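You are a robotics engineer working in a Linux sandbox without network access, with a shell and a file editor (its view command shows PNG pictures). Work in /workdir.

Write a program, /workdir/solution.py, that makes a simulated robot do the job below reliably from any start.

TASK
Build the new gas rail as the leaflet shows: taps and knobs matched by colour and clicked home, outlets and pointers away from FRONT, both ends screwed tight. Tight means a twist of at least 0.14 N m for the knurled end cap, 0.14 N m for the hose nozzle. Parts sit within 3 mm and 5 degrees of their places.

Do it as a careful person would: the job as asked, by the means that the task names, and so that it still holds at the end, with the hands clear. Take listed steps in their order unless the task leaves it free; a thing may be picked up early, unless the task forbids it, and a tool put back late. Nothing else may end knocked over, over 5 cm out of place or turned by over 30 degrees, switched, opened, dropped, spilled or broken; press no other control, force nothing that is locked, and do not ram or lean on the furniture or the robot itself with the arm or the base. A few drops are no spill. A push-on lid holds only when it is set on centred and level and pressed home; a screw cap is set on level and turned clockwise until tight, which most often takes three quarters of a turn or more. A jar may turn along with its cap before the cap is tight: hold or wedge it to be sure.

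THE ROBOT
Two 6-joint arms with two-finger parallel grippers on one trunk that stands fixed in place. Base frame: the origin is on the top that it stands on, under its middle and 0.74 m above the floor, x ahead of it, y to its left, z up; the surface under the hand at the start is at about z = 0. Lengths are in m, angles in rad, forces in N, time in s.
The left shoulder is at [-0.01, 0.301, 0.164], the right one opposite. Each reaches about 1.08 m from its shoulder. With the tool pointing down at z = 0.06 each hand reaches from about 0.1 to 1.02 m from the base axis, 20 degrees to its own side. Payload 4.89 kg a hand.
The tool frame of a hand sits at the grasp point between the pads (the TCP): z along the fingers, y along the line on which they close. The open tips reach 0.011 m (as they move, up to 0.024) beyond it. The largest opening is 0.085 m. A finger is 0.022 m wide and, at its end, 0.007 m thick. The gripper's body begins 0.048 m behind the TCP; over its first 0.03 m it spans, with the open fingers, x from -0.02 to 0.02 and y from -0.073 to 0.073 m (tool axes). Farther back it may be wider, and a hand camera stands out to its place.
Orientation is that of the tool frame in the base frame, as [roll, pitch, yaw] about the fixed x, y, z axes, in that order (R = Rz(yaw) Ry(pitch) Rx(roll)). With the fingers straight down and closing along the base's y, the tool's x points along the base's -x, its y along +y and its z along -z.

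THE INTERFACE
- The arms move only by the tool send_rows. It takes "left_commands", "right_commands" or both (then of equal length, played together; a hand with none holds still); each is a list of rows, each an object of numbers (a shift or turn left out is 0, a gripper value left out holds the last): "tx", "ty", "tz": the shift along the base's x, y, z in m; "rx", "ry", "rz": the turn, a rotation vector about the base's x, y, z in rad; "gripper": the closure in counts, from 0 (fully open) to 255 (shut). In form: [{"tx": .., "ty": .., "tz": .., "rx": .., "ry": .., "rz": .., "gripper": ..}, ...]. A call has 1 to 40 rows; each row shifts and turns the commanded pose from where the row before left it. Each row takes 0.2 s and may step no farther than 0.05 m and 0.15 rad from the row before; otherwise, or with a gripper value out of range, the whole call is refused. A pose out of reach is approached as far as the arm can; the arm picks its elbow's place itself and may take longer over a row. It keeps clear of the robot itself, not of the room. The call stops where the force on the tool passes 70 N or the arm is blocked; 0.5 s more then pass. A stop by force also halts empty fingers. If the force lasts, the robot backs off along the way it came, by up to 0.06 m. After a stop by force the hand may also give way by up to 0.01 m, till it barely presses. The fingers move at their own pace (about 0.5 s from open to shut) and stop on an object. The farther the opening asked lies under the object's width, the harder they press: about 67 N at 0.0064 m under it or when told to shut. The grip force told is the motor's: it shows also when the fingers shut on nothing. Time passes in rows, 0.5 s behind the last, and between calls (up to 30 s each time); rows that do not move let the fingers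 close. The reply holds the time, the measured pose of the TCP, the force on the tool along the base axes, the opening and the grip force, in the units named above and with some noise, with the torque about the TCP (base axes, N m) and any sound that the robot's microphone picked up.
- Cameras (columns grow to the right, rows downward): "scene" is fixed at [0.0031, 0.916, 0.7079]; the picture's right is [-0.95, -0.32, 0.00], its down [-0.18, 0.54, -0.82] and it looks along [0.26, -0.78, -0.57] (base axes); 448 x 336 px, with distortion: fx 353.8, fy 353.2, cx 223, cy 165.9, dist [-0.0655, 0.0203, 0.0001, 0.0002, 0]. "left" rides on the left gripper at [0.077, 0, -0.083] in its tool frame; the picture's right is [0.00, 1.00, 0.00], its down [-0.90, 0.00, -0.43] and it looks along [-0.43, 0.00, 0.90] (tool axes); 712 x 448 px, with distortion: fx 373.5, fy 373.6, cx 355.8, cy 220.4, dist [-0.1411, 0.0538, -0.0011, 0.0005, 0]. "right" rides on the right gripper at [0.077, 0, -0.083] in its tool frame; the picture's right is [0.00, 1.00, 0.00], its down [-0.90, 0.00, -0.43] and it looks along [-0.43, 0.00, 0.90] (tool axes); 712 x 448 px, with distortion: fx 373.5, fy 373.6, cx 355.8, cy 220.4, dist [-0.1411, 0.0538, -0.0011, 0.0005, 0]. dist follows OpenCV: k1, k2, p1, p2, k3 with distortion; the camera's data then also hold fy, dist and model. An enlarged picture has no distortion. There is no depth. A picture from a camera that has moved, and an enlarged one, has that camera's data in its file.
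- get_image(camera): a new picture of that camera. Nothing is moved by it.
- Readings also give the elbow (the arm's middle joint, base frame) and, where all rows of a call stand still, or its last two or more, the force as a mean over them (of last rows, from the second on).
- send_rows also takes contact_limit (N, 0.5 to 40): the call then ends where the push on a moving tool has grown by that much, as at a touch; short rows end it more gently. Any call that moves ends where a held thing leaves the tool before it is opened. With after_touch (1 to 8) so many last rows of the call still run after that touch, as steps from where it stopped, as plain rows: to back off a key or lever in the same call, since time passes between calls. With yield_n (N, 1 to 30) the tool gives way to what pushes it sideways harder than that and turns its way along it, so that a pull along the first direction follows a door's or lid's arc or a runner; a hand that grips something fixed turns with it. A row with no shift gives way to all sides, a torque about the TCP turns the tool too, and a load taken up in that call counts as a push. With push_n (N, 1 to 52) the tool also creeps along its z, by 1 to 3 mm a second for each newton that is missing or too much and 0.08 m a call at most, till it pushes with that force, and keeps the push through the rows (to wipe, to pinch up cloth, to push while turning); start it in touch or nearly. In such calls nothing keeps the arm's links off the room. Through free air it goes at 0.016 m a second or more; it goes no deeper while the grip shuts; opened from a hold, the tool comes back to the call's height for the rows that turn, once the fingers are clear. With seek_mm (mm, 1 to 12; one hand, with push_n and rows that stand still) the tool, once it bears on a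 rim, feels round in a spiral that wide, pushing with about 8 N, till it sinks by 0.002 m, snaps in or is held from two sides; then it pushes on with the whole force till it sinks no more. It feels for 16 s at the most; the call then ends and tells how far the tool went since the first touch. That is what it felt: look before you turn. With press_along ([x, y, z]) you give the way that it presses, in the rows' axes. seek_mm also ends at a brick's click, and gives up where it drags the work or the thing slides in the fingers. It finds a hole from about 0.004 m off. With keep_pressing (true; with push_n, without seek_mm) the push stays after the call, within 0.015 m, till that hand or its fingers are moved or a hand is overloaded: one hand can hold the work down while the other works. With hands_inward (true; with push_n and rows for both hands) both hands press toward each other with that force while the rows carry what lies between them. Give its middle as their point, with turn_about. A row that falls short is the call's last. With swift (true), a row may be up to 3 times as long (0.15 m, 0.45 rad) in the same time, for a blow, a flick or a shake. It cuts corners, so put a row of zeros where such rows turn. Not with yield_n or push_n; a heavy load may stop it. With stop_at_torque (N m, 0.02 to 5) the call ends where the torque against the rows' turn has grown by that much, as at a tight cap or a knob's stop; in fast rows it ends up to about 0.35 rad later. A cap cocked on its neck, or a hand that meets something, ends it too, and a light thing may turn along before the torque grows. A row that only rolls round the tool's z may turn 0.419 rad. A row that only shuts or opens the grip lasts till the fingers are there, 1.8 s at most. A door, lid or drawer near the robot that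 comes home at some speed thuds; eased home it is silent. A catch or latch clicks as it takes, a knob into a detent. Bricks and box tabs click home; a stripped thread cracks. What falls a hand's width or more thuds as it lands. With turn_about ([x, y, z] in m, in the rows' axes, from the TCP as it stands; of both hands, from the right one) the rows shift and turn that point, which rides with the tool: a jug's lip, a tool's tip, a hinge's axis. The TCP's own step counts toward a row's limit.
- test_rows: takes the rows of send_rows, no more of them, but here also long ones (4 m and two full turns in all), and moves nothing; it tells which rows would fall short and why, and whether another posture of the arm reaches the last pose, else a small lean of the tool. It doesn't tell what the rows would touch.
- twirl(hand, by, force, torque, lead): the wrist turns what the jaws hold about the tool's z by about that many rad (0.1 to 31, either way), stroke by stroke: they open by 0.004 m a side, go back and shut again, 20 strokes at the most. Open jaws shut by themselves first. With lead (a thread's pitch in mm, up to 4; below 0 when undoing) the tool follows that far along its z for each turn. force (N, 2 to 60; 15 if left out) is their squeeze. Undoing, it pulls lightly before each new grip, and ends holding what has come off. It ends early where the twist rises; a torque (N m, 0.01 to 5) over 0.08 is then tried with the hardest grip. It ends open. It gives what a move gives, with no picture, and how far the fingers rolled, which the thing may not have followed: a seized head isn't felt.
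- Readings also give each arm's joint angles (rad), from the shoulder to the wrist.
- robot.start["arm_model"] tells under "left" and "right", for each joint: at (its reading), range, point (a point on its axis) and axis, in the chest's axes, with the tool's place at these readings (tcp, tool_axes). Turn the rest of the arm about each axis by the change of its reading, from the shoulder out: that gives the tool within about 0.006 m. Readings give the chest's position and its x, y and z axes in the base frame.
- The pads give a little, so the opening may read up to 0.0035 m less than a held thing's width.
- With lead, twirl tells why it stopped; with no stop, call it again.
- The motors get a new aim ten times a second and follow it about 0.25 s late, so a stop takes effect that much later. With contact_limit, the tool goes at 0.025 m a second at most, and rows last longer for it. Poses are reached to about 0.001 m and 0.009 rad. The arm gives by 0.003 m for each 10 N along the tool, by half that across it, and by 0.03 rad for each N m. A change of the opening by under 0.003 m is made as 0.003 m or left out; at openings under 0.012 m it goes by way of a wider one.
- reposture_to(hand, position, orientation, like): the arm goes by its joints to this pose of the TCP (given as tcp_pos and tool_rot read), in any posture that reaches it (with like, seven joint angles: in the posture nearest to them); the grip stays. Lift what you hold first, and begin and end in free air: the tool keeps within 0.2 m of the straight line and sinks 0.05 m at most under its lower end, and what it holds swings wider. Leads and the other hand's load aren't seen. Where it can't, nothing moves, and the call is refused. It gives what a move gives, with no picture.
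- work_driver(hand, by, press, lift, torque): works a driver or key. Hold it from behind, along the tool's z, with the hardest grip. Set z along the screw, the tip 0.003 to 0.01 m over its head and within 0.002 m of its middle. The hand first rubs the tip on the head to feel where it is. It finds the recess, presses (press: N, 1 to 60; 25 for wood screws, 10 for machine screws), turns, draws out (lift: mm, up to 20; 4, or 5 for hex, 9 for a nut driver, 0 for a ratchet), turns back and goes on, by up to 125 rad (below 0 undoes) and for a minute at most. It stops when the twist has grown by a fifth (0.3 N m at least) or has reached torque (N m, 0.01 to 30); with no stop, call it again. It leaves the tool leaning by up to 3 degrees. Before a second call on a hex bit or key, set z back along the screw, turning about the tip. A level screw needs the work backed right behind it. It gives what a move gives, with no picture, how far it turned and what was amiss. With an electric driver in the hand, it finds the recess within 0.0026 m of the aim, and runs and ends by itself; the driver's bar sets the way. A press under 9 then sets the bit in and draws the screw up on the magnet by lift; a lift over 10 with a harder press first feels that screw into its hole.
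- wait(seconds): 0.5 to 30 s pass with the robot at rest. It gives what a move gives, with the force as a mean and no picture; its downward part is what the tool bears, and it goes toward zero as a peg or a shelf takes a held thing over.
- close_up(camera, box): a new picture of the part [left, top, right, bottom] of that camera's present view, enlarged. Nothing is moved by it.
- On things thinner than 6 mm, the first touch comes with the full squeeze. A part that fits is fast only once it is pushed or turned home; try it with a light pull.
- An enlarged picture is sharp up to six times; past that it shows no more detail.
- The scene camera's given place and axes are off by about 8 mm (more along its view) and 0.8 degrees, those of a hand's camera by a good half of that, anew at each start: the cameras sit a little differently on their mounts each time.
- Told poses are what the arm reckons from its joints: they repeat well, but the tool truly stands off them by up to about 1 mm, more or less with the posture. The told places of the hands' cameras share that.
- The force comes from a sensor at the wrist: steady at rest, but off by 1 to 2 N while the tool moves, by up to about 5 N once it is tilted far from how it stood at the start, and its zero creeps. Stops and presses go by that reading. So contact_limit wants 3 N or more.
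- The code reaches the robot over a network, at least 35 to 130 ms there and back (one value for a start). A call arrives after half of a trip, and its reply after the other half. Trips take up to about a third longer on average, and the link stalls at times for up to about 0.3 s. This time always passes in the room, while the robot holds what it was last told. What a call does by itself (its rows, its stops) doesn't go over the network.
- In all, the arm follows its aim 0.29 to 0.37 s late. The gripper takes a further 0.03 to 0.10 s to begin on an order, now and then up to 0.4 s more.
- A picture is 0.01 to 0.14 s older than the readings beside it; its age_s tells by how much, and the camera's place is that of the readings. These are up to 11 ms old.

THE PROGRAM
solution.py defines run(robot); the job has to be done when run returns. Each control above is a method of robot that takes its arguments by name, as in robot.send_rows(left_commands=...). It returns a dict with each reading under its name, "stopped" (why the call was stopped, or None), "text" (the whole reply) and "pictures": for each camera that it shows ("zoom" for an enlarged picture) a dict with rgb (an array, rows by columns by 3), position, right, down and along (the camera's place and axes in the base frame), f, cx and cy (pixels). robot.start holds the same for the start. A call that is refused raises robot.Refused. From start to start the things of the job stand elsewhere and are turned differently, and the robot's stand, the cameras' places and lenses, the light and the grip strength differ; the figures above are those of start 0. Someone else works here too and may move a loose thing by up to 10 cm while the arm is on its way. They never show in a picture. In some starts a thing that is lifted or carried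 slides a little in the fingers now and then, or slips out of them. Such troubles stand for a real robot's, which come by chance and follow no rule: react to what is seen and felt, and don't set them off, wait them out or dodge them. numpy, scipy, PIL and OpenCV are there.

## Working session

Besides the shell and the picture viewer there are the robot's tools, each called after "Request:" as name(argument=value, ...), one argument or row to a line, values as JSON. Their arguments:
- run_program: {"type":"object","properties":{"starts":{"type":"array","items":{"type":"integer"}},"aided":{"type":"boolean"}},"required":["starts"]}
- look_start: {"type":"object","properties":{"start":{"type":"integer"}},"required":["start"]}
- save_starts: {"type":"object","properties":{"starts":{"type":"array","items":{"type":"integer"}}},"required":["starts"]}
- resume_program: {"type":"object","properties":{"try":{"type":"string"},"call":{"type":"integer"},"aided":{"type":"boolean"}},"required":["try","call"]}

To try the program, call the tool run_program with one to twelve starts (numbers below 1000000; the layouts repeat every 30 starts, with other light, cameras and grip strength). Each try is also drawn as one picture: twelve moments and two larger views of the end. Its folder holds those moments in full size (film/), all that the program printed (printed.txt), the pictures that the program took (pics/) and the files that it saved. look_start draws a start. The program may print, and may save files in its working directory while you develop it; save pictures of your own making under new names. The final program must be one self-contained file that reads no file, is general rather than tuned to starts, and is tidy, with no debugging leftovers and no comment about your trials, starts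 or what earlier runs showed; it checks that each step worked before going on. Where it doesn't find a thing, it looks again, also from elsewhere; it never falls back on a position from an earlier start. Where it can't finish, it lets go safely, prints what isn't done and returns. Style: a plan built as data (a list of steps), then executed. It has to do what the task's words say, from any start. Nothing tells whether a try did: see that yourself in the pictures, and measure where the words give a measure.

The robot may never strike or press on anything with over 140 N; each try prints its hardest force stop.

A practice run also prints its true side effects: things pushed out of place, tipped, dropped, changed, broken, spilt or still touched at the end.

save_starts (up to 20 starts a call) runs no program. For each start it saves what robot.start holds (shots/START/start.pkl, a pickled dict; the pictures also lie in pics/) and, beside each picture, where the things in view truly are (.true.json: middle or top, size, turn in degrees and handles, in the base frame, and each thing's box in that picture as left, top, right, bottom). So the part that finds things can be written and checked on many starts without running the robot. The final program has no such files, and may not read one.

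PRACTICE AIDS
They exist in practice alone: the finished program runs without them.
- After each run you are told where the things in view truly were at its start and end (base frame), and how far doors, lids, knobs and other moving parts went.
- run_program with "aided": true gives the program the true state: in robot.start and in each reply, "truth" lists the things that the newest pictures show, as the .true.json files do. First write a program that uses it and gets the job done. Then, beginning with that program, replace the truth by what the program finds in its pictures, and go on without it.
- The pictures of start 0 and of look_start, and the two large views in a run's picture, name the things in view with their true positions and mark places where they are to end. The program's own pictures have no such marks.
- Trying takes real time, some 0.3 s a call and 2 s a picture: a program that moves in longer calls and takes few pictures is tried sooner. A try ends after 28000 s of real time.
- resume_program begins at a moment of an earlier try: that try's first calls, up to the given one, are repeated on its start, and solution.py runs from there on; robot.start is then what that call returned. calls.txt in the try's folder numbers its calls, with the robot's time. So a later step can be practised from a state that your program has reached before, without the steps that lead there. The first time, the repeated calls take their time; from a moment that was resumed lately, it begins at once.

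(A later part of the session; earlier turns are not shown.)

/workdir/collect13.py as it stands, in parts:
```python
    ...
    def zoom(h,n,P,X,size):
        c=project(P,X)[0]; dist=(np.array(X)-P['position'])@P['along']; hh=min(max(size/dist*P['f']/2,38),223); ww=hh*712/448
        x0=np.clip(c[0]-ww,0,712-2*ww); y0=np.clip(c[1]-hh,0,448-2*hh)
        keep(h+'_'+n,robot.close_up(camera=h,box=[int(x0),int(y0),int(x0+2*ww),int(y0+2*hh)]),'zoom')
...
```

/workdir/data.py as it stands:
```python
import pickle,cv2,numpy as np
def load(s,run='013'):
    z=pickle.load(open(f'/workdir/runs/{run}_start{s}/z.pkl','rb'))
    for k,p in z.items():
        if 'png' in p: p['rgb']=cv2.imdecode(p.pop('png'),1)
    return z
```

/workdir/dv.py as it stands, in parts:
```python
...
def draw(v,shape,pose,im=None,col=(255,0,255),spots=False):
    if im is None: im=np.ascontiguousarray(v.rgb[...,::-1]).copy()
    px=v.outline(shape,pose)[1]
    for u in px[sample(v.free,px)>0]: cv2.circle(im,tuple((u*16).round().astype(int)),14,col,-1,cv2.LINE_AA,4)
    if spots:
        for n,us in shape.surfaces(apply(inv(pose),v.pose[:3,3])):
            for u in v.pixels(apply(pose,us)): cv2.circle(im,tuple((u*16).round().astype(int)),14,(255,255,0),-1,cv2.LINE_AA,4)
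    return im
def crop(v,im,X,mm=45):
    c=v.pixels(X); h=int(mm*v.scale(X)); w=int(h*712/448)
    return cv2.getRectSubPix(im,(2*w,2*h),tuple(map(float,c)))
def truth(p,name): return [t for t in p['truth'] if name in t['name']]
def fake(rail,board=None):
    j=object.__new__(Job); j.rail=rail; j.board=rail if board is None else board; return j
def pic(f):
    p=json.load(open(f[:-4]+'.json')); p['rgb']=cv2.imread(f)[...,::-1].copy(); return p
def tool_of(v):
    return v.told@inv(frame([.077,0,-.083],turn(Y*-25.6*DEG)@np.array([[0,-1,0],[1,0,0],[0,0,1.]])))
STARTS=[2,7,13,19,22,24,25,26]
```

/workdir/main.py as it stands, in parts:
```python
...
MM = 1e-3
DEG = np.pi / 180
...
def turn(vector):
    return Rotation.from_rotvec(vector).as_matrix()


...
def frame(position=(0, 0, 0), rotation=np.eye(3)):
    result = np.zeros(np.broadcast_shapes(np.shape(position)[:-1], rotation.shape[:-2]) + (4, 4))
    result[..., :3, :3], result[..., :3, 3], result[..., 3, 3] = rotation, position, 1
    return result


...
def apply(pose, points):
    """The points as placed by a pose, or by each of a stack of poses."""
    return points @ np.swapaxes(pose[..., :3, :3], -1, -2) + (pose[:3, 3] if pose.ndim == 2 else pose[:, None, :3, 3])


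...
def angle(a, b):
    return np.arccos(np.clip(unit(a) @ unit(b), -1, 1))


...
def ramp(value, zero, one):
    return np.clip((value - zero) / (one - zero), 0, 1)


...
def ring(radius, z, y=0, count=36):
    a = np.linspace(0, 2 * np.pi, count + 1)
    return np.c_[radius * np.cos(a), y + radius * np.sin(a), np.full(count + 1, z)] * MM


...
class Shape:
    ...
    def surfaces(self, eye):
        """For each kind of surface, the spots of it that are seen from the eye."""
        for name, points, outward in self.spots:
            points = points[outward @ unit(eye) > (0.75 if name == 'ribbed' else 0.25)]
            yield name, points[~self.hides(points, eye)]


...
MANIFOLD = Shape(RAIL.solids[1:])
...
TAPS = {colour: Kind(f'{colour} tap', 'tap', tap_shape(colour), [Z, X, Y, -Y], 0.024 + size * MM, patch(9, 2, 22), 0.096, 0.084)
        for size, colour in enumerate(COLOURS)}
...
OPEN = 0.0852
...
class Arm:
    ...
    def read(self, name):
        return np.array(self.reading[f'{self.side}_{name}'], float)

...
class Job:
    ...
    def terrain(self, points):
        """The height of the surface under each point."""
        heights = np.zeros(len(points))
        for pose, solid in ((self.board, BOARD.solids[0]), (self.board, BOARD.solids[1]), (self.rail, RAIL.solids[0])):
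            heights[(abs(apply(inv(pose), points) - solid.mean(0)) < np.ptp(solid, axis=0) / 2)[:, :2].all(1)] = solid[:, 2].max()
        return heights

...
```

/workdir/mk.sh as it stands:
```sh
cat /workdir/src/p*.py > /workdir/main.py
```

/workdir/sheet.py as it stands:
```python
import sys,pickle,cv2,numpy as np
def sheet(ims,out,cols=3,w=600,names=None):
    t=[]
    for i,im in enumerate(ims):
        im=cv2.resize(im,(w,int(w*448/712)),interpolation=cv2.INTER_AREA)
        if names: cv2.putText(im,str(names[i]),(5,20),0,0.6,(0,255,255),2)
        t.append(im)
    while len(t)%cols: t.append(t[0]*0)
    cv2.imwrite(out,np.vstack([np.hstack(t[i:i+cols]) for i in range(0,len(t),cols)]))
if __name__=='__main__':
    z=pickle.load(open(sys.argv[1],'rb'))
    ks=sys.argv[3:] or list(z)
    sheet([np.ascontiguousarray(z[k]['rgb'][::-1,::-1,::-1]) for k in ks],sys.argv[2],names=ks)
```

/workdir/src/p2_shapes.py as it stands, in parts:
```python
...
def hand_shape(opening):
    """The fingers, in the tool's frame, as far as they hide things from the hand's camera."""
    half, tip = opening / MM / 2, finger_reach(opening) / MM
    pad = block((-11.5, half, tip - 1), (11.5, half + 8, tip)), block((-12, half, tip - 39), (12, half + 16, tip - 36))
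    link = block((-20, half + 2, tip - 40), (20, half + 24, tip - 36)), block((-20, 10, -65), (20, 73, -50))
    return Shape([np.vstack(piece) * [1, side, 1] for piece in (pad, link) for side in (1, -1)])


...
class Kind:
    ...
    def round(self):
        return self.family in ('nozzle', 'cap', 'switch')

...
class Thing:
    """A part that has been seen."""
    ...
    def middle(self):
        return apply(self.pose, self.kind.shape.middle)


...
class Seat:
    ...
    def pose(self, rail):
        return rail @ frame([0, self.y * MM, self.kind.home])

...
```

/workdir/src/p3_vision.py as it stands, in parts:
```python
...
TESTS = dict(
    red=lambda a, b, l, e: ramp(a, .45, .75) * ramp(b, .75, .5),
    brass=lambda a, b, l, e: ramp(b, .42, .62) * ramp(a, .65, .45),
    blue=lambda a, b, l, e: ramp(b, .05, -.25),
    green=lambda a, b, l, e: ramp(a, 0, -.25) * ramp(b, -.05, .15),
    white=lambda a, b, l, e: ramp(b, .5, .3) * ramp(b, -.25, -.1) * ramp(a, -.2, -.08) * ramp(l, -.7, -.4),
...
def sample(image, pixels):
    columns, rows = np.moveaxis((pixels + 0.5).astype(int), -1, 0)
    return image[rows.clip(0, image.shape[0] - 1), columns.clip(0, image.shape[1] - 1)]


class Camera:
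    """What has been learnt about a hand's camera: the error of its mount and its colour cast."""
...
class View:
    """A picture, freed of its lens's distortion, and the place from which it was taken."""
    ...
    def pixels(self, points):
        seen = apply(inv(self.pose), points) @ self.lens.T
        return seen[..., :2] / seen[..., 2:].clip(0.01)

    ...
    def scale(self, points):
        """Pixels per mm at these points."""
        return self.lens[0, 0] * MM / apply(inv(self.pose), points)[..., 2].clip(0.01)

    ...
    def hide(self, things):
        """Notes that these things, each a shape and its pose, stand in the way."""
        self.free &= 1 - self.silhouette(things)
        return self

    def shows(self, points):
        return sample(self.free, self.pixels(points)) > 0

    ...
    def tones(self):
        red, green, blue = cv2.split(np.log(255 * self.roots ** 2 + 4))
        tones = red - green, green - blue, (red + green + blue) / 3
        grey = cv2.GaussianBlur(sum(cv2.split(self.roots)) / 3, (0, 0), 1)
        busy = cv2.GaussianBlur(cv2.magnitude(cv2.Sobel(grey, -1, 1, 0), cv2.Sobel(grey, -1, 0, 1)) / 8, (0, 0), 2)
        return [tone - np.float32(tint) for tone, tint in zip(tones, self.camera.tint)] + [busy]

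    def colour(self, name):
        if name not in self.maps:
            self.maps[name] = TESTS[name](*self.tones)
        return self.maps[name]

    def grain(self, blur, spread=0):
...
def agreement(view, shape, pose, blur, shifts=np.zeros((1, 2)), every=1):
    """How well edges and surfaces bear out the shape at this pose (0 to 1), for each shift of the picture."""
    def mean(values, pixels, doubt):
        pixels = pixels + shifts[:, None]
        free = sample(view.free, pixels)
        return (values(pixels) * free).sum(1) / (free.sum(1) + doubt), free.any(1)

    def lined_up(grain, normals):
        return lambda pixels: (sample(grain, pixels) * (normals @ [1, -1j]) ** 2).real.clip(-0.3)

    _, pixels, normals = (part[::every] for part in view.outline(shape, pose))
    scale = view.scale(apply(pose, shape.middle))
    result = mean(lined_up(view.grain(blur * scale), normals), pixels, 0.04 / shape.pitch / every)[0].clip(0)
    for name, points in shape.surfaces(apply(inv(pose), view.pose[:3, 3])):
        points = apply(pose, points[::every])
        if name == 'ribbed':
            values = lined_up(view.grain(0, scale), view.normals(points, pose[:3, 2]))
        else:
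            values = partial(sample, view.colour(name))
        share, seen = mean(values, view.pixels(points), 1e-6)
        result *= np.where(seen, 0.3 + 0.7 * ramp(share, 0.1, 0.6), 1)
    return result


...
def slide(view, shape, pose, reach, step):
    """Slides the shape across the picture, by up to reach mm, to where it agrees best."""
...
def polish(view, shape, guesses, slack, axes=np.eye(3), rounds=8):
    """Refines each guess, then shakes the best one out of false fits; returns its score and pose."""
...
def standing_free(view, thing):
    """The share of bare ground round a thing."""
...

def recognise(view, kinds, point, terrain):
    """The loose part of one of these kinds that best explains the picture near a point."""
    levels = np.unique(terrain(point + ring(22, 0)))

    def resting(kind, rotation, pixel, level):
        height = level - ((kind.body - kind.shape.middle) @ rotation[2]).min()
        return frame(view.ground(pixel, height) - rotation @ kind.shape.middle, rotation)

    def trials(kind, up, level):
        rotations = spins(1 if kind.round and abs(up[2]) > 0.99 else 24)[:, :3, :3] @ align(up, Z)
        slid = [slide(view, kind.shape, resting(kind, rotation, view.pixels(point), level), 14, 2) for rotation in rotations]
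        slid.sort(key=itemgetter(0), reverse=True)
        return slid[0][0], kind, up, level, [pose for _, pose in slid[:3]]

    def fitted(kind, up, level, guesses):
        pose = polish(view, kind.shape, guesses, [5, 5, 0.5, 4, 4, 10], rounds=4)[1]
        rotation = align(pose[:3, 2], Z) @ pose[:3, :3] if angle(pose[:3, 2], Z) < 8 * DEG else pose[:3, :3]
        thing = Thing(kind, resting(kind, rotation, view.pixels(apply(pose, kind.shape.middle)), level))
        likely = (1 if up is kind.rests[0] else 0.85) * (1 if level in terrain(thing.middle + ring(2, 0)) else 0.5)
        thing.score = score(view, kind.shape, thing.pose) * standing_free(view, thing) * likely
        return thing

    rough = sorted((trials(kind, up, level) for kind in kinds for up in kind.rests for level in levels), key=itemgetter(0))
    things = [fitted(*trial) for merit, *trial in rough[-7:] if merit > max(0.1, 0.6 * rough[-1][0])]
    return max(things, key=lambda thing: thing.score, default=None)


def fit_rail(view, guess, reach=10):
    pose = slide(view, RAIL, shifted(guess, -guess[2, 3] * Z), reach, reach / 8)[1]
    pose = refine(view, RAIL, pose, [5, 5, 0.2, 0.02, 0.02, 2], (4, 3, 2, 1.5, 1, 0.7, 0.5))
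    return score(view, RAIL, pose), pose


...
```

View /workdir/v/a.png

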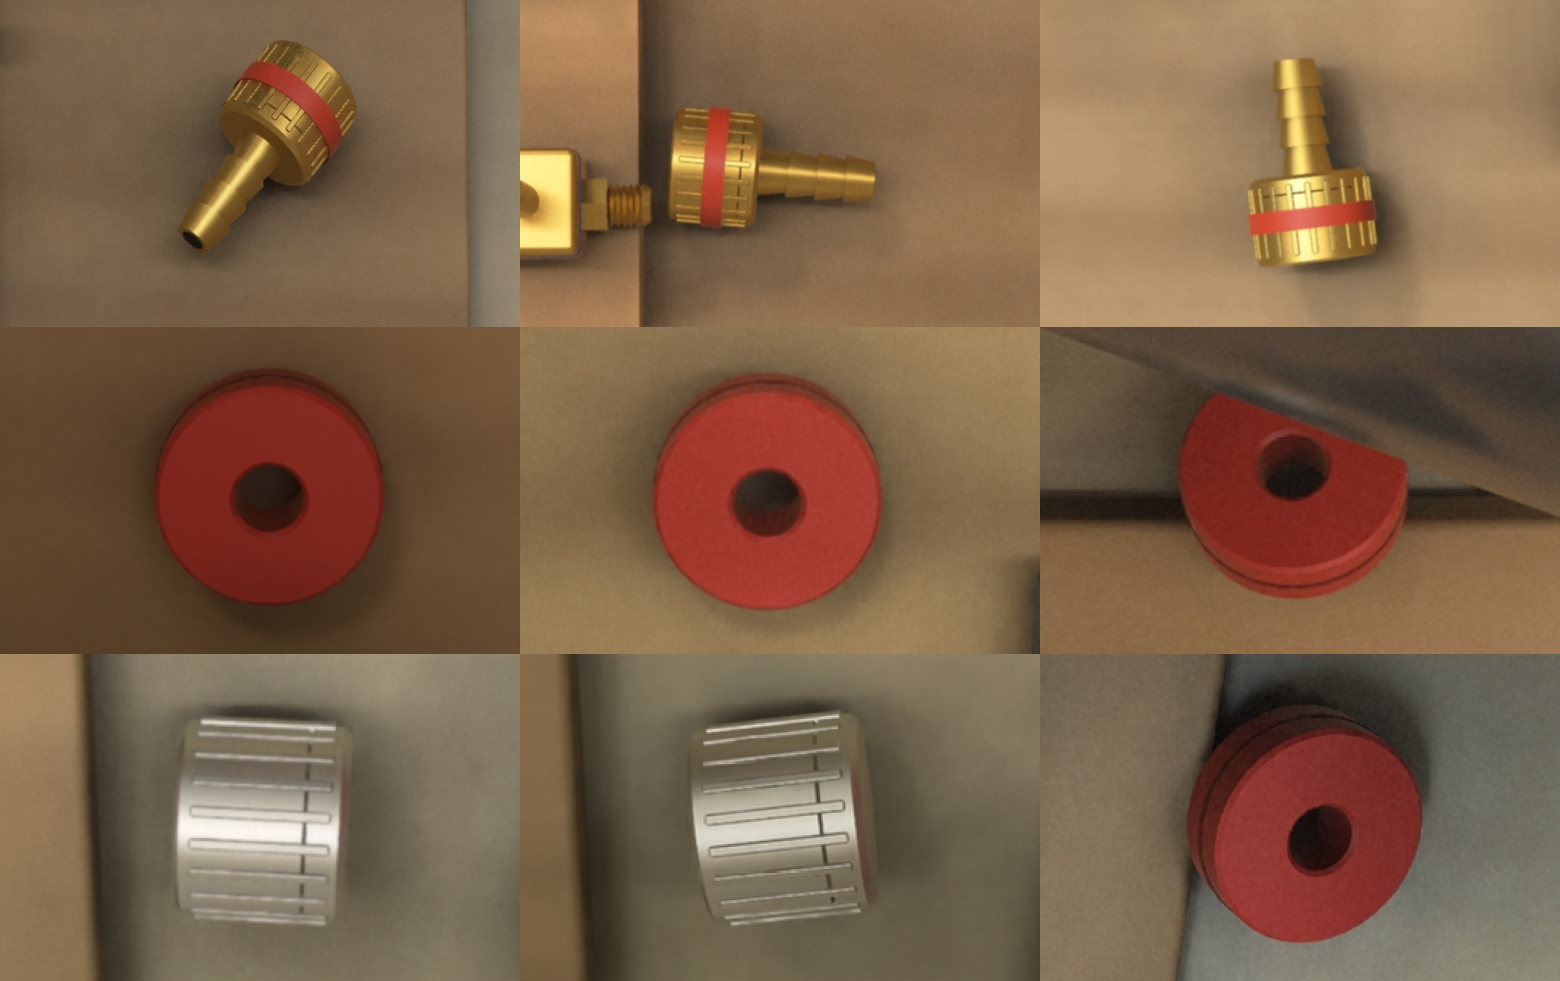

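```bash
cd /workdir && python - <<'E'
p='src/p3_vision.py'; s=open(p).read()
s=s.replace('''def recognise(view''','''def supported(thing, terrain):
    """Whether a thing would stay as it lies."""
    points = apply(thing.pose, thing.kind.body)
    feet = points[points[:, 2] < terrain(points) + 2.5 * MM]
    if len(feet) == 0 or points[:, 2].min() < terrain(thing.middle + ring(2, 0)).min() - MM:
        return False
    return cv2.pointPolygonTest(cv2.convexHull(np.float32(feet[:, :2] / MM)), tuple(thing.middle[:2] / MM), True) > -1


def recognise(view''')
s=s.replace("(1 if level in terrain(thing.middle + ring(2, 0)) else 0.5)","(1 if supported(thing, terrain) else 0.6)")
s=s.replace("level), 14, 2)","level), 18, 2)")
open(p,'w').write(s)
E
sh mk.sh; python t_part.py nozzle switch tap knob | awk '{ $3=""; print }' | cut -c1-130
```

```text
2 left  hose nozzle hose nozzl 0.49 0.57 err [-1.1 -1.3 -0.8] tilt 90 90 0.5s
2 left  hose nozzle hose nozzl 0.47 0.49 err [-0.1 0.4 -0.8] tilt 90 90 0.4s
7 left  hose nozzle hose nozzl 0.40 0.58 err [ 2.1 -1.6 -0.8] tilt 90 90 0.6s
7 left  hose nozzle hose nozzl 0.42 0.57 err [ 2.4 -1.5 -0.6] tilt 90 90 0.4s
13 left  hose nozzle hose nozzl 0.45 0.54 err [ 0.3 1.7 -0.1] tilt 88 89 0.5s
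13 left  hose nozzle hose nozzl 0.63 0.64 err [-0.4 0.6 -0.6] tilt 90 89 0.5s
19 left  hose nozzle hose nozzl 0.52 0.65 err [ 2. 2.3 -0.4] tilt 89 90 0.5s
19 left  hose nozzle hose nozzl 0.55 0.62 err [ 0.8 1.1 -0.6] tilt 89 90 0.4s
22 left  hose nozzle hose nozzl 0.61 0.62 err [ 0.3 1.5 -0.6] tilt 90 90 0.6s
22 left  hose nozzle hose nozzl 0.59 0.61 err [-0.2 0.3 -0.8] tilt 90 90 0.4s
24 left  hose nozzle hose nozzl 0.38 0.46 err [ 0.3 1. -0.8] tilt 90 90 0.4s
24 left  hose nozzle hose nozzl 0.62 0.63 err [ 1.3 -0.3 -0.8] tilt 90 90 0.4s
25 left  hose nozzle hose nozzl 0.42 0.60 err [-0.8 0.9 -0.6] tilt 89 90 0.5s
25 left  hose nozzle hose nozzl 0.54 0.60 err [ 1.4 1.5 -0.5] tilt 89 90 0.5s
26 left  hose nozzle hose nozzl 0.42 0.56 err [ 0.2 -1.3 -0.9] tilt 91 90 0.5s
26 left  hose nozzle hose nozzl 0.57 0.59 err [-0.5 -1.1 -0.6] tilt 90 90 0.5s
2 right  ignition swit ignition s 0.62 0.65 err [-0.5 -0.2 -0.5] tilt 0 0 1.0s
2 right  ignition swit ignition s 0.63 0.67 err [-1.2 0.1 -0.5] tilt 0 0 0.8s
2 right  ignition swit ignition s 0.45 0.65 err [-1.6 -3.1 0.7] tilt 91 90 1.1s
7 right  ignition swit ignition s 0.69 0.69 err [ 0.1 -0.7 -0.5] tilt 0 0 1.0s
7 right  ignition swit ignition s 0.70 0.70 err [-0.4 -1. -0.5] tilt 0 0 1.0s
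7 right  ignition swit ignition s 0.61 0.78 err [-0.4 -1.3 -1.2] tilt 38 42 1.8s
13 right  ignition swit ignition s 0.71 0.71 err [-0.4 1.2 -0.5] tilt 0 0 0.9s
13 right  ignition swit ignition s 0.64 0.67 err [ 0.3 1.3 -0.5] tilt 0 0 0.9s
13 right  ignition swit ignition s 0.59 0.71 err [-0.7 0.7 -0.5] tilt 0 0 0.9s
19 right  ignition swit ignition s 0.66 0.68 err [ 0.7 0.7 -0.5] tilt 0 0 0.8s
19 right  ignition swit ignition s 0.67 0.70 err [ 0.7 -0. -0.5] tilt 0 0 0.9s
19 right  ignition swit ignition s 0.67 0.68 err [ 0.9 0.3 -0.5] tilt 0 0 0.9s
22 right  ignition swit ignition s 0.65 0.68 err [-1.2 1.1 -0.5] tilt 0 0 0.8s
22 right  ignition swit ignition s 0.58 0.66 err [-0.7 1. -0.5] tilt 0 0 0.9s
22 right  ignition swit ignition s 0.44 0.71 err [-0.7 1.8 -0.9] tilt 21 26 1.8s
24 right  ignition swit ignition s 0.67 0.69 err [ 0.8 -1.1 -0.5] tilt 0 0 0.9s
24 right  ignition swit ignition s 0.61 0.66 err [ 1.2 -1.8 -0.5] tilt 0 0 0.9s
24 right  ignition swit ignition s 0.66 0.71 err [ 0.6 -1.8 -0.5] tilt 0 0 0.9s
25 right  ignition swit ignition s 0.65 0.67 err [-0.6 0.8 -0.5] tilt 0 0 0.9s
25 right  ignition swit ignition s 0.63 0.67 err [-0.1 0.3 -0.5] tilt 0 0 0.9s
25 right  ignition swit ignition s 0.72 0.73 err [-0.7 -0.3 -0.5] tilt 0 0 1.5s
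26 right  ignition swit ignition s 0.69 0.69 err [-0.9 -0.1 -0.5] tilt 0 0 0.9s
26 right  ignition swit ignition s 0.56 0.65 err [-0.8 -0.6 -0.5] tilt 0 0 1.6s
26 right  ignition swit ignition s 0.43 0.57 err [-1.4 -0.9 -1.6] tilt 35 42 1.6s
2 left  medium gas tap white tap 0.20 0.27 err [ 2.7 -8.3 -0.5] tilt 0 0 yaw -89.6 4.9s
7 left  medium gas tap green tap 0.29 0.31 err [ 1.5 -0.8 -0.5] tilt 0 0 yaw 0.3 5.0s
13 left  medium gas tap white tap 0.18 0.23 err [ 2.8 -7.3 -0.5] tilt 0 0 yaw -90.0 4.5s
19 left  medium gas tap white tap 0.20 0.26 err [ 4.1 -7.7 -0.5] tilt 0 0 yaw -89.1 2.2s
22 left  medium gas tap white tap 0.13 0.31 err [ 6.6 -8. -16.5] tilt 0 0 yaw -89.7 4.8s
24 left  medium gas tap green tap 0.26 0.28 err [ 1. -0.1 -0.5] tilt 0 0 yaw 0.2 4.0s
25 left  medium gas tap white tap 0.15 0.20 err [ 4.4 -7.1 -0.5] tilt 0 0 yaw -90.9 4.3s
26 left  medium gas tap green tap 0.40 0.44 err [-0.9 -0.8 -0.5] tilt 0 0 yaw 0.1 4.6s
2 right  small control blue knob 0.78 0.79 err [-1.1 0.1 0.5] tilt 0 0 yaw -0.2 1.2s
2 right  medium contro green knob 0.76 0.77 err [-1. 0.1 0.5] tilt 0 0 yaw 0.2 1.2s
2 right  large control white knob 0.82 0.82 err [-0.9 0. 0.5] tilt 0 0 yaw 0.9 1.3s
7 right  small control blue knob 0.75 0.76 err [-0.2 -0.7 0.5] tilt 0 0 yaw -0.2 1.0s
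7 right  medium contro green knob 0.72 0.73 err [-0.2 -1.1 0.5] tilt 0 0 yaw 0.6 1.3s
7 right  large control white knob 0.72 0.77 err [-0.2 -0.9 0.5] tilt 0 0 yaw 1.0 1.2s
13 right  small control blue knob 0.78 0.78 err [-0.1 1.4 0.5] tilt 0 0 yaw -0.3 1.1s
13 right  medium contro green knob 0.76 0.77 err [0.2 1.7 0.5] tilt 0 0 yaw -0.5 1.2s
13 right  large control white knob 0.82 0.82 err [0.1 1.4 0.5] tilt 0 0 yaw 0.1 1.3s
19 right  small control blue knob 0.77 0.79 err [0.8 0.5 0.5] tilt 0 0 yaw 1.3 1.0s
19 right  medium contro green knob 0.75 0.77 err [0.9 0.4 0.5] tilt 0 0 yaw -0.1 1.2s
19 right  large control white knob 0.81 0.82 err [0.8 0.5 0.5] tilt 0 0 yaw 0.6 1.4s
22 right  small control blue knob 0.75 0.76 err [-0.6 1.6 0.5] tilt 0 0 yaw 0.7 1.3s
22 right  medium contro green knob 0.73 0.75 err [-0.5 1.3 0.5] tilt 0 0 yaw 0.2 1.4s
22 right  large control white knob 0.81 0.82 err [-0.8 1.2 0.5] tilt 0 0 yaw 0.7 1.4s
24 right  small control blue knob 0.74 0.78 err [ 0.3 -1.5 0.5] tilt 0 0 yaw 0.4 1.0s
24 right  medium contro green knob 0.73 0.76 err [ 0.2 -1.6 0.5] tilt 0 0 yaw -0.1 1.3s
24 right  large control white knob 0.80 0.82 err [ 0.4 -1.4 0.5] tilt 0 0 yaw 0.7 1.2s
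25 right  small control blue knob 0.76 0.79 err [-0.4 0.2 0.5] tilt 0 0 yaw 1.0 1.1s
25 right  medium contro green knob 0.70 0.73 err [-0.4 0.5 0.5] tilt 0 0 yaw -0.4 1.2s
25 right  large control white knob 0.78 0.79 err [-0.4 0.5 0.5] tilt 0 0 yaw 0.6 1.2s
26 right  small control blue knob 0.79 0.79 err [-0.7 -0. 0.5] tilt 0 0 yaw 0.7 1.0s
26 right  medium contro green knob 0.73 0.74 err [-0.6 -0.2 0.5] tilt 0 0 yaw 0.1 1.1s
26 right  large control white knob 0.76 0.78 err [-0.9 -0.4 0.5] tilt 0 0 yaw 0.6 1.3s
```

```bash
cd /workdir && cat > t1.py <<'E'
from dv import *
cal=pickle.load(open('cal.pkl','rb'))
ims=[]
for s in [2,13,22,26]:
    k='left_hov0_medium gas tap'
    z=load(s); k=[x for x in z if 'gas tap' in x][0]; h=k.split('_')[0]; cam=Camera(); cam.mount,cam.tint,rail=cal[s,h]; v=View(z[k],cam)
    T=truth(z[k],'medium gas')[0]; C=np.array(T['centre'])
    v.hide([(hand_shape(OPEN),tool_of(v)),(MANIFOLD,rail)])
    K=TAPS['green']; p=frame(C-[0,.008,.019],turn(Z*np.pi/2)); m,p=polish(v,K.shape,[p],[3,3,.3,1,1,3])
    print(m,[(n,len(q),round(float(sample(v.colour(n),v.pixels(apply(p,q))).mean()),2)) for n,q in K.shape.surfaces(apply(inv(p),v.pose[:3,3]))],standing_free(v,Thing(K,p)),supported(Thing(K,p),fake(rail).terrain))
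    im=draw(v,K.shape,p,spots=True); im[v.free==0]//=2
    ims.append(im)
sheet(ims,'v/a.png',cols=2,w=712)
E
python t1.py
```

```text
0.4396320788935712 [('brass', 28, 1.0), ('brass', 12, 0.98), ('green', 28, 0.38)] 0.88752925 True
0.20030867864434043 [('brass', 28, 1.0), ('brass', 12, 0.93), ('green', 28, 0.07)] 0.9507608 True
0.26251631008989507 [('brass', 28, 1.0), ('brass', 12, 0.98), ('green', 28, 0.15)] 0.9528087 True
0.4994834726633626 [('brass', 28, 1.0), ('brass', 12, 1.0), ('green', 28, 0.45)] 0.9034503 True
```

View /workdir/v/a.png

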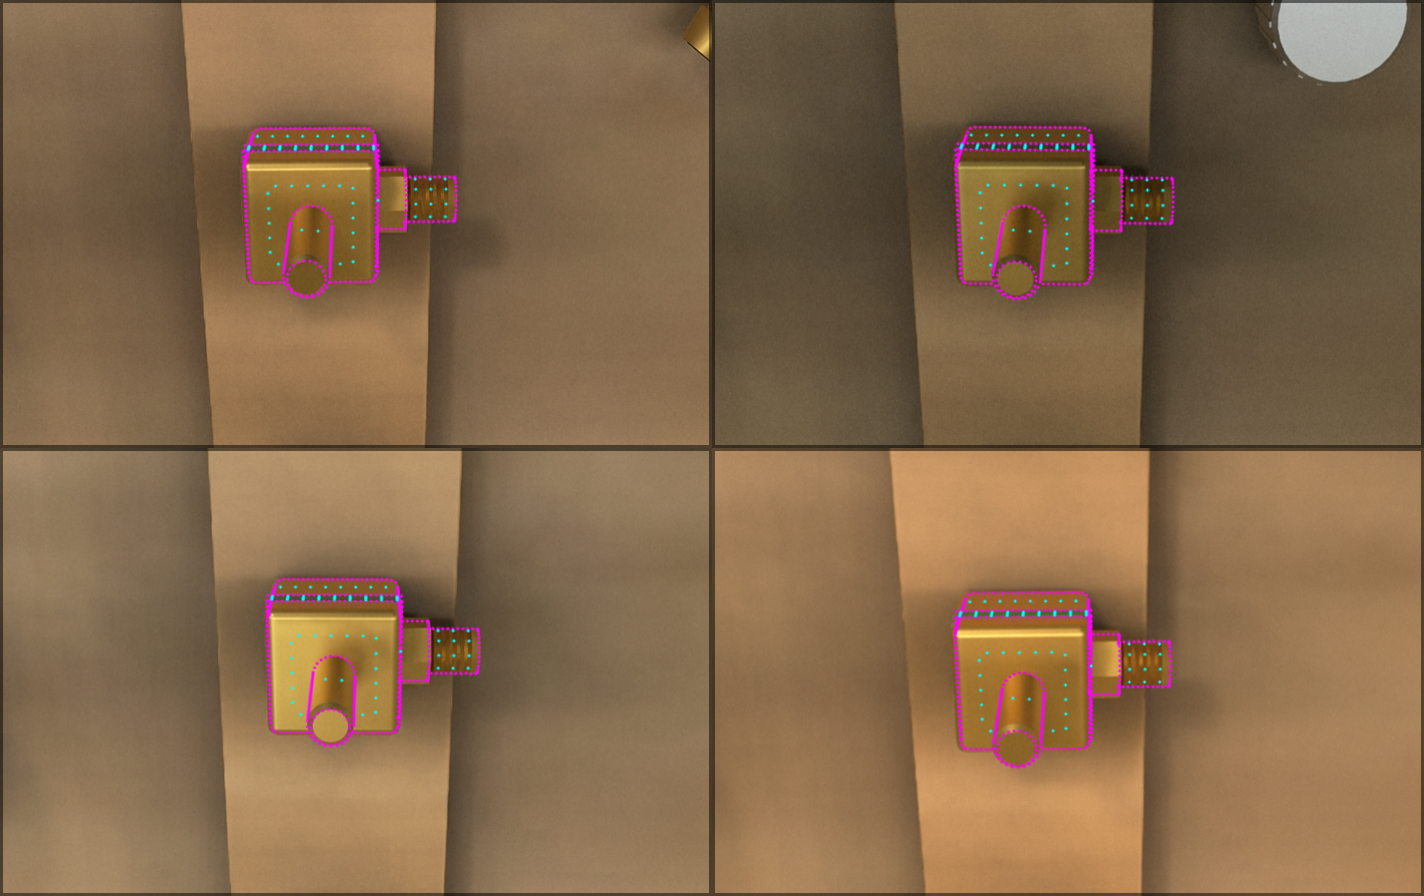

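```bash
cd /workdir && cat > t1.py <<'E'
from dv import *
cal=pickle.load(open('cal.pkl','rb'))
rows=[];ims=[];names=[]
for s in STARTS:
    z=load(s)
    for k in z:
      h=k.split('_')[0]; v=None
      for nm,col in [('small gas','blue'),('medium gas','green'),('large gas','white')]:
        T=truth(z[k],nm)
        if not T: continue
        if v is None:
            cam=Camera(); cam.mount,cam.tint,rail=cal[s,h]; v=View(z[k],cam); v.hide([(hand_shape(OPEN),tool_of(v))])
        C=np.array(T[0]['centre'])
        if v.scale(C)<2.2 or not v.shows(C+ring(15,0)).all(): continue
        K=TAPS[col]; p=frame(C-[0,.008,.019],turn(Z*np.pi/2)); p=slide(v,K.shape,p,4,1)[1]; m,p=polish(v,K.shape,[p],[3,3,.3,1,1,3],rounds=3)
        q=list(K.shape.surfaces(apply(inv(p),v.pose[:3,3])))[2][1]; q=apply(p,q); q=q[v.shows(q)]
        if len(q)<5: continue
        t=[np.median(sample(x,v.pixels(q))) for x in v.tones[:3]]
        rows.append((col,s,k[:18],round(float(v.scale(C)),1),round(angle(v.pose[:3,3]-C,Z)/DEG),np.round(t,2).tolist()))
        ims.append(crop(v,v.rgb[...,::-1].copy(),C,25)); names.append(f'{col} {s}')
for r in sorted(rows): print(*r[:5],*[f'{x:.2f}' for x in r[5]])
o=sorted(range(len(rows)),key=lambda i:rows[i])
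sheet([ims[i] for i in o][:48],'v/a.png',cols=8,w=200,names=[names[i] for i in o])
E
python t1.py
```

```text
green 2 left_hov0_medium g 5.1 21 -0.12 0.71 -0.45
green 7 left_hov0_medium g 5.0 21 -0.07 0.72 -0.55
green 13 left_far0_knurled  4.5 18 0.05 0.74 -0.53
green 13 left_hov0_medium g 5.2 20 0.05 0.72 -0.70
green 19 left_hov0_medium g 5.0 21 0.02 0.70 -0.61
green 22 left_hov0_medium g 5.1 20 -0.03 0.72 -0.47
green 24 left_hov0_medium g 5.1 22 -0.03 0.72 -0.48
green 25 left_hov0_medium g 5.1 21 -0.03 0.73 -0.53
green 26 left_hov0_medium g 5.2 22 -0.14 0.71 -0.31
```

View /workdir/v/a.png

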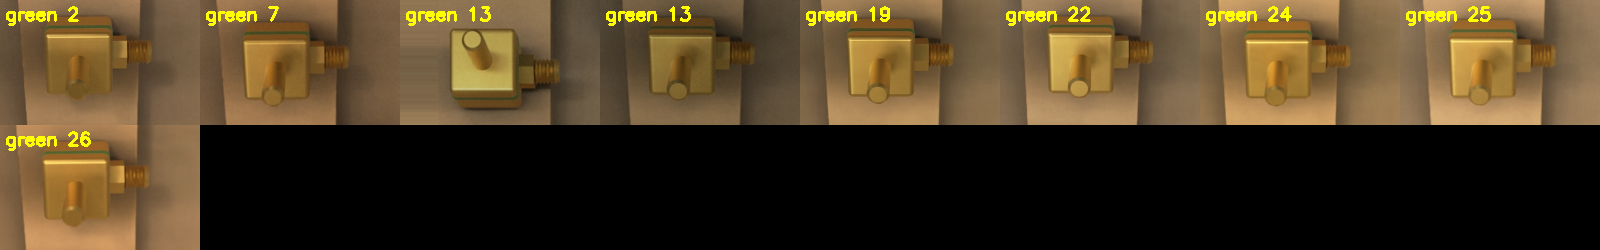

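```bash
cd /workdir && cat > t1.py <<'E'
from dv import *
cam=Camera(); cam.mount=frame(np.array([-.5,-.3,-.6])*MM,turn(np.array([-.4,.4,.6])*DEG)); cam.tint=np.array([-.01,-.06,4.63])
camr=Camera(); camr.mount=frame(np.array([-4,-1,-.7])*MM,turn(np.array([.1,.1,.5])*DEG)); camr.tint=np.array([.01,-.05,4.7])
ims=[];names=[];seen=set()
for f in sorted(glob.glob('runs/015_start2/pics/*zoom.png'))[:260]:
    P=json.load(open(f[:-4]+'.json'))
    pos=np.array(P['position']); al=np.array(P['along'])
    for x,col in [(.392,'blue'),(.312,'green'),(.232,'white')]:
        C=np.array([x,.338,.047])
        if angle(al,C-pos)>45*DEG: continue
        key=(col,tuple(pos.round(1)))
        if key in seen: continue
        v=View(pic(f),cam)
        if not v.shows(C+ring(18,0)).all(): continue
        K=TAPS[col]; p=frame(C-[0,.008,.019],turn(Z*np.pi/2)); p=slide(v,K.shape,p,8,1)[1]; m,p=polish(v,K.shape,[p],[3,3,.3,1,1,3],rounds=3)
        q=list(K.shape.surfaces(apply(inv(p),v.pose[:3,3])))[2][1]; q=apply(p,q); q=q[v.shows(q)]
        if len(q)<5: continue
        seen.add(key)
        t=[np.median(sample(x,v.pixels(q))) for x in v.tones[:3]]
        print(col,f[-12:],round(m,2),round(float(v.scale(C)),1),round(angle(v.pose[:3,3]-C,Z)/DEG),np.round(t,2).tolist())
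        ims.append(crop(v,v.rgb[...,::-1].copy(),C,25)); names.append(f'{col}')
sheet(ims,'v/a.png',cols=6,w=260,names=names)
E
python t1.py
```

```text
white 065_zoom.png 0.75 4.5 20 [0.1899999976158142, 0.3100000023841858, 0.009999999776482582]
blue 084_zoom.png 0.77 4.3 35 [-0.17000000178813934, -0.3199999928474426, -0.6000000238418579]
white 090_zoom.png 0.74 4.1 39 [0.15000000596046448, 0.23999999463558197, 0.019999999552965164]
white 006_zoom.png 0.74 4.1 40 [0.15000000596046448, 0.20999999344348907, 0.1899999976158142]
green 008_zoom.png 0.72 4.1 41 [-0.44999998807907104, 0.7400000095367432, -0.6299999952316284]
white 014_zoom.png 0.69 4.2 32 [0.17000000178813934, 0.27000001072883606, 0.0]
blue 016_zoom.png 0.0 4.6 21 [0.27000001072883606, 0.4099999964237213, 0.20999999344348907]
green 017_zoom.png 0.42 4.4 26 [-0.009999999776482582, 0.7400000095367432, -0.6100000143051147]
blue 026_zoom.png 0.0 4.4 25 [0.27000001072883606, 0.4399999976158142, 0.1899999976158142]
blue 034_zoom.png 0.0 4.6 21 [0.25999999046325684, 0.4000000059604645, 0.20999999344348907]
green 062_zoom.png 0.75 4.2 36 [-0.46000000834465027, 0.7300000190734863, -0.6899999976158142]
blue 119_zoom.png 0.01 4.1 42 [0.30000001192092896, 0.46000000834465027, 0.1899999976158142]
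blue 145_zoom.png 0.01 4.1 41 [0.3100000023841858, 0.4699999988079071, 0.1599999964237213]
green 148_zoom.png 0.74 4.1 40 [-0.4399999976158142, 0.7400000095367432, -0.6700000166893005]
white 149_zoom.png 0.72 4.1 40 [0.15000000596046448, 0.20999999344348907, 0.12999999523162842]
blue 324_zoom.png 0.0 2.5 51 [0.09000000357627869, 0.17000000178813934, -1.0700000524520874]
blue 394_zoom.png 0.73 4.4 26 [-0.029999999329447746, -0.2199999988079071, -0.4000000059604645]
```

View /workdir/v/a.png

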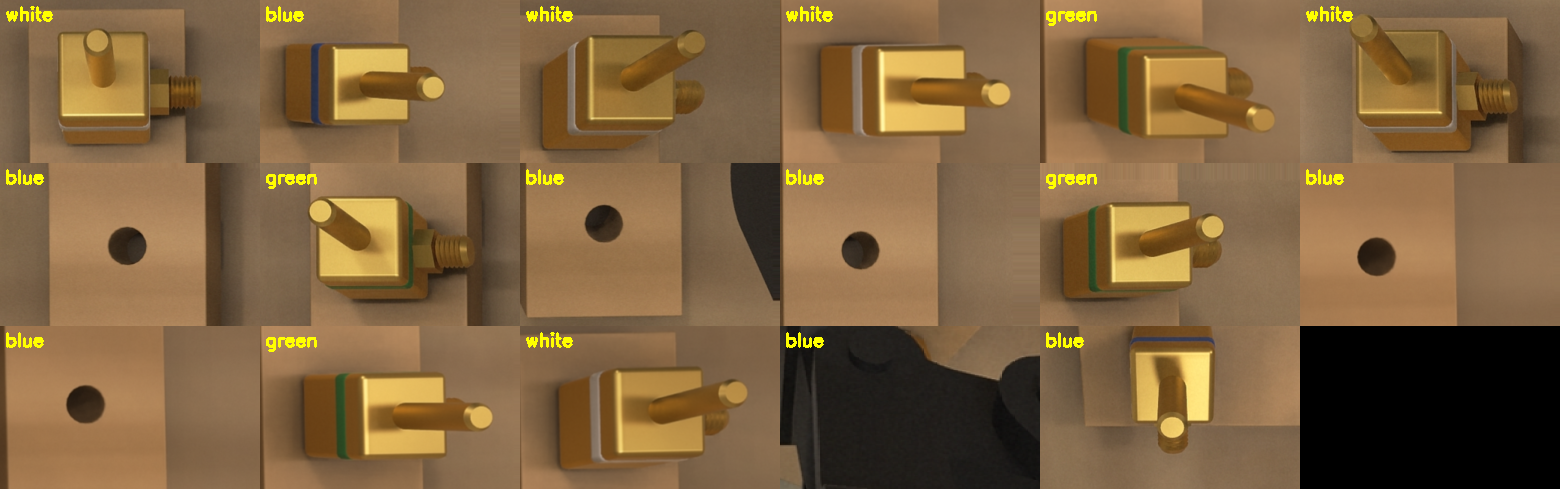

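```bash
cd /workdir && python - <<'E'
p='src/p3_vision.py'; s=open(p).read()
s=s.replace("blue=lambda a, b, l, e: ramp(b, .05, -.25),","blue=lambda a, b, l, e: ramp(b, .1, -.15),")
s=s.replace("green=lambda a, b, l, e: ramp(a, 0, -.25) * ramp(b, -.05, .15),","green=lambda a, b, l, e: ramp(a, .25, .1) * ramp(b - a, .35, .55),")
a=s.index("    rough = sorted((trials"); b=s.index("def fit_rail")
s=s[:a]+'''    things = []
    for rests in (slice(1), slice(1, None)):
        rough = sorted((trials(kind, up, level) for kind in kinds for up in kind.rests[rests] for level in levels), key=itemgetter(0))
        things += [fitted(*trial) for merit, *trial in rough[-5:] if merit > max(0.1, 0.6 * rough[-1][0])]
        if any(thing.score > 0.62 for thing in things):
            break
    return max(things, key=lambda thing: thing.score, default=None)


'''+s[b:]
open(p,'w').write(s)
E
sh mk.sh; python t_part.py tap switch| awk '{ $3=""; print }' | cut -c1-130 | grep -v 'tilt 0 0 0\.[0-9]s'; grep -n 'check_load' runs/015_start2/log.txt; grep -n 'close_up' runs/015_start2/calls.txt | head -3; tail -3 runs/015_start2/calls.txt | cut -c1-200
```

```text
2 right  ignition swit ignition s 0.58 0.75 err [-1.8 -0.6 0.7] tilt 89 90 1.5s
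7 right  ignition swit ignition s 0.60 0.77 err [-0.4 -1.3 -1.2] tilt 38 42 2.1s
13 right  ignition swit ignition s 0.59 0.70 err [-0.8 0.7 -0.5] tilt 0 0 1.0s
22 right  ignition swit ignition s 0.60 0.67 err [-1.1 1.1 -0.5] tilt 0 0 1.0s
22 right  ignition swit ignition s 0.44 0.72 err [-1. 1.4 -1.3] tilt 19 26 1.9s
26 right  ignition swit ignition s 0.58 0.67 err [-0.7 -0.5 -0.5] tilt 0 0 2.0s
26 right  ignition swit ignition s 0.44 0.58 err [-1. -0.8 -1.3] tilt 37 42 1.9s
2 left  medium gas tap green tap 0.55 0.62 err [-1. 0. -0.5] tilt 0 0 yaw 0.6 7.4s
7 left  medium gas tap green tap 0.19 0.43 err [ 6.3 -2.7 -16.5] tilt 0 0 yaw 0.8 6.4s
13 left  medium gas tap green tap 0.56 0.58 err [-0.6 1.4 -0.5] tilt 0 0 yaw 0.2 6.5s
19 left  medium gas tap green tap 0.58 0.61 err [ 0.2 1. -0.5] tilt 0 0 yaw 0.7 5.9s
22 left  medium gas tap green tap 0.21 0.44 err [ 3.5 -0.2 -16.5] tilt 0 0 yaw -0.0 6.7s
24 left  medium gas tap green tap 0.60 0.66 err [ 0.9 -0.5 -0.5] tilt 0 0 yaw 0.0 7.6s
25 left  medium gas tap green tap 0.55 0.60 err [ 0.7 1.8 -0.5] tilt 0 0 yaw -0.7 6.5s
26 left  medium gas tap green tap 0.54 0.59 err [-0.9 -0.8 -0.5] tilt 0 0 yaw 0.1 6.4s
220: 936.7 #85    FIT check_load 0.81 d [-2.2 -0.   8.9] [-0. 18. -0.] o080_check_load.jpg
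272:1031.9 #123    FIT check_load 0.68 d [ 0.6 -0.8 -0.2] [-0.1  0.3 -0. ] o084_check_load.jpg
285:1050.6 #134    FIT check_load 0.71 d [-0.  -0.  -0.2] [-0.1 -1.  -0. ] o085_check_load.jpg
298:1067.7 #145    FIT check_load 0.71 d [-0.3 -0.   1.5] [-0.  -1.8 -0. ] o086_check_load.jpg
350:1183.0 #183    FIT check_load 0.82 d [-0.8 -0.5  5.3] [-0.2  2.2  0. ] o090_check_load.jpg
18:18 25.4 s close_up
19:19 28.2 s close_up
20:20 36.5 s close_up
1076 6940.9 s close_up
1077 6971.1 s test_rows
1078 6974.9 s send_rows
```

```bash
cd /workdir && python - <<'E'
p='src/p3_vision.py'; s=open(p).read()
s=s.replace('''    def colour(self, name):
        if name not in self.maps:
            self.maps[name] = TESTS[name](*self.tones)
        return self.maps[name]
''','''    def colour(self, name, reach=0):
        """How well each pixel, or the best one within reach of it, passes a test."""
        if (name, reach) not in self.maps:
            self.maps[name, reach] = cv2.dilate(TESTS[name](*self.tones), np.ones((2 * reach + 1,) * 2))
        return self.maps[name, reach]
''')
s=s.replace("values = partial(sample, view.colour(name))","values = partial(sample, view.colour(name, int(blur * scale)))")
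open(p,'w').write(s)
E
sh mk.sh; python -m cProfile -s tottime t_part.py tap | cut -c1-150 | head -42
```

```text
2 left hov0 medium gas tap green tap  0.55 0.62 err [-1.   0.  -0.5] tilt 0 0 yaw 0.6 6.9s
7 left hov0 medium gas tap green tap  0.58 0.63 err [ 1.5 -0.8 -0.5] tilt 0 0 yaw 0.3 7.7s
13 left hov0 medium gas tap green tap  0.56 0.59 err [-0.6  1.4 -0.5] tilt 0 0 yaw 0.2 9.1s
19 left hov0 medium gas tap green tap  0.56 0.60 err [ 0.2  1.1 -0.5] tilt 0 0 yaw 0.6 8.3s
22 left hov0 medium gas tap green tap  0.59 0.62 err [-1.2  1.1 -0.5] tilt 0 0 yaw 0.8 8.3s
24 left hov0 medium gas tap green tap  0.54 0.60 err [ 1.  -0.1 -0.5] tilt 0 0 yaw -0.3 7.3s
25 left hov0 medium gas tap green tap  0.55 0.60 err [ 0.7  1.8 -0.5] tilt 0 0 yaw -0.7 8.4s
26 left hov0 medium gas tap green tap  0.54 0.59 err [-0.9 -0.8 -0.5] tilt 0 0 yaw 0.1 8.5s
         16822006 function calls (16689400 primitive calls) in 67.600 seconds

   Ordered by: internal time

   ncalls  tottime  percall  cumtime  percall filename:lineno(function)
    23162    8.759    0.000   13.213    0.001 main.py:118(hides)
    43866    7.956    0.000   11.873    0.000 main.py:344(sample)
    14700    6.576    0.000    6.576    0.000 {remap}
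   566091    6.137    0.000    6.137    0.000 {method 'reduce' of 'numpy.ufunc' objects}
     2450    5.973    0.002   14.017    0.006 main.py:440(edges)
    20704    4.704    0.000   18.518    0.001 main.py:459(mean)
   345226    3.196    0.000    3.464    0.000 _methods.py:98(_clip)
      336    2.103    0.006    2.103    0.006 {imdecode}
   255997    1.087    0.000    2.615    0.000 _linalg.py:2623(norm)
     7634    1.050    0.000   20.633    0.003 main.py:127(outline)
    92333    1.000    0.000    1.352    0.000 _index_tricks_impl.py:344(__getitem__)
   222719    0.941    0.000    0.941    0.000 {method 'astype' of 'numpy.ndarray' objects}
    38279    0.876    0.000    2.838    0.000 main.py:90(resample)
   352008    0.821    0.000    1.263    0.000 numeric.py:1420(normalize_axis_tuple)
    40898    0.792    0.000    2.258    0.000 numeric.py:1556(cross)
     5176    0.783    0.000    6.401    0.001 main.py:465(<lambda>)
   116084    0.782    0.000    1.016    0.000 main.py:45(apply)
    85504    0.779    0.000    1.646    0.000 _linalg.py:557(inv)
   176004    0.608    0.000    2.143    0.000 numeric.py:1482(moveaxis)
    41330    0.606    0.000    0.606    0.000 main.py:21(turn)
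   176844    0.577    0.000    1.813    0.000 main.py:50(unit)
    50644    0.566    0.000    2.364    0.000 main.py:379(pixels)
    38650    0.500    0.000    0.500    0.000 {convexHull}
   304268    0.470    0.000    0.470    0.000 {built-in method numpy.array}
     5176    0.349    0.000   39.322    0.008 main.py:457(agreement)
     4608    0.341    0.000   38.352    0.008 main.py:485(slide)
      490    0.301    0.001   22.879    0.047 main.py:499(refine)
    20704    0.265    0.000    3.341    0.000 main.py:138(surfaces)
  1270036    0.241    0.000    0.242    0.000 {built-in method builtins.isinstance}
```

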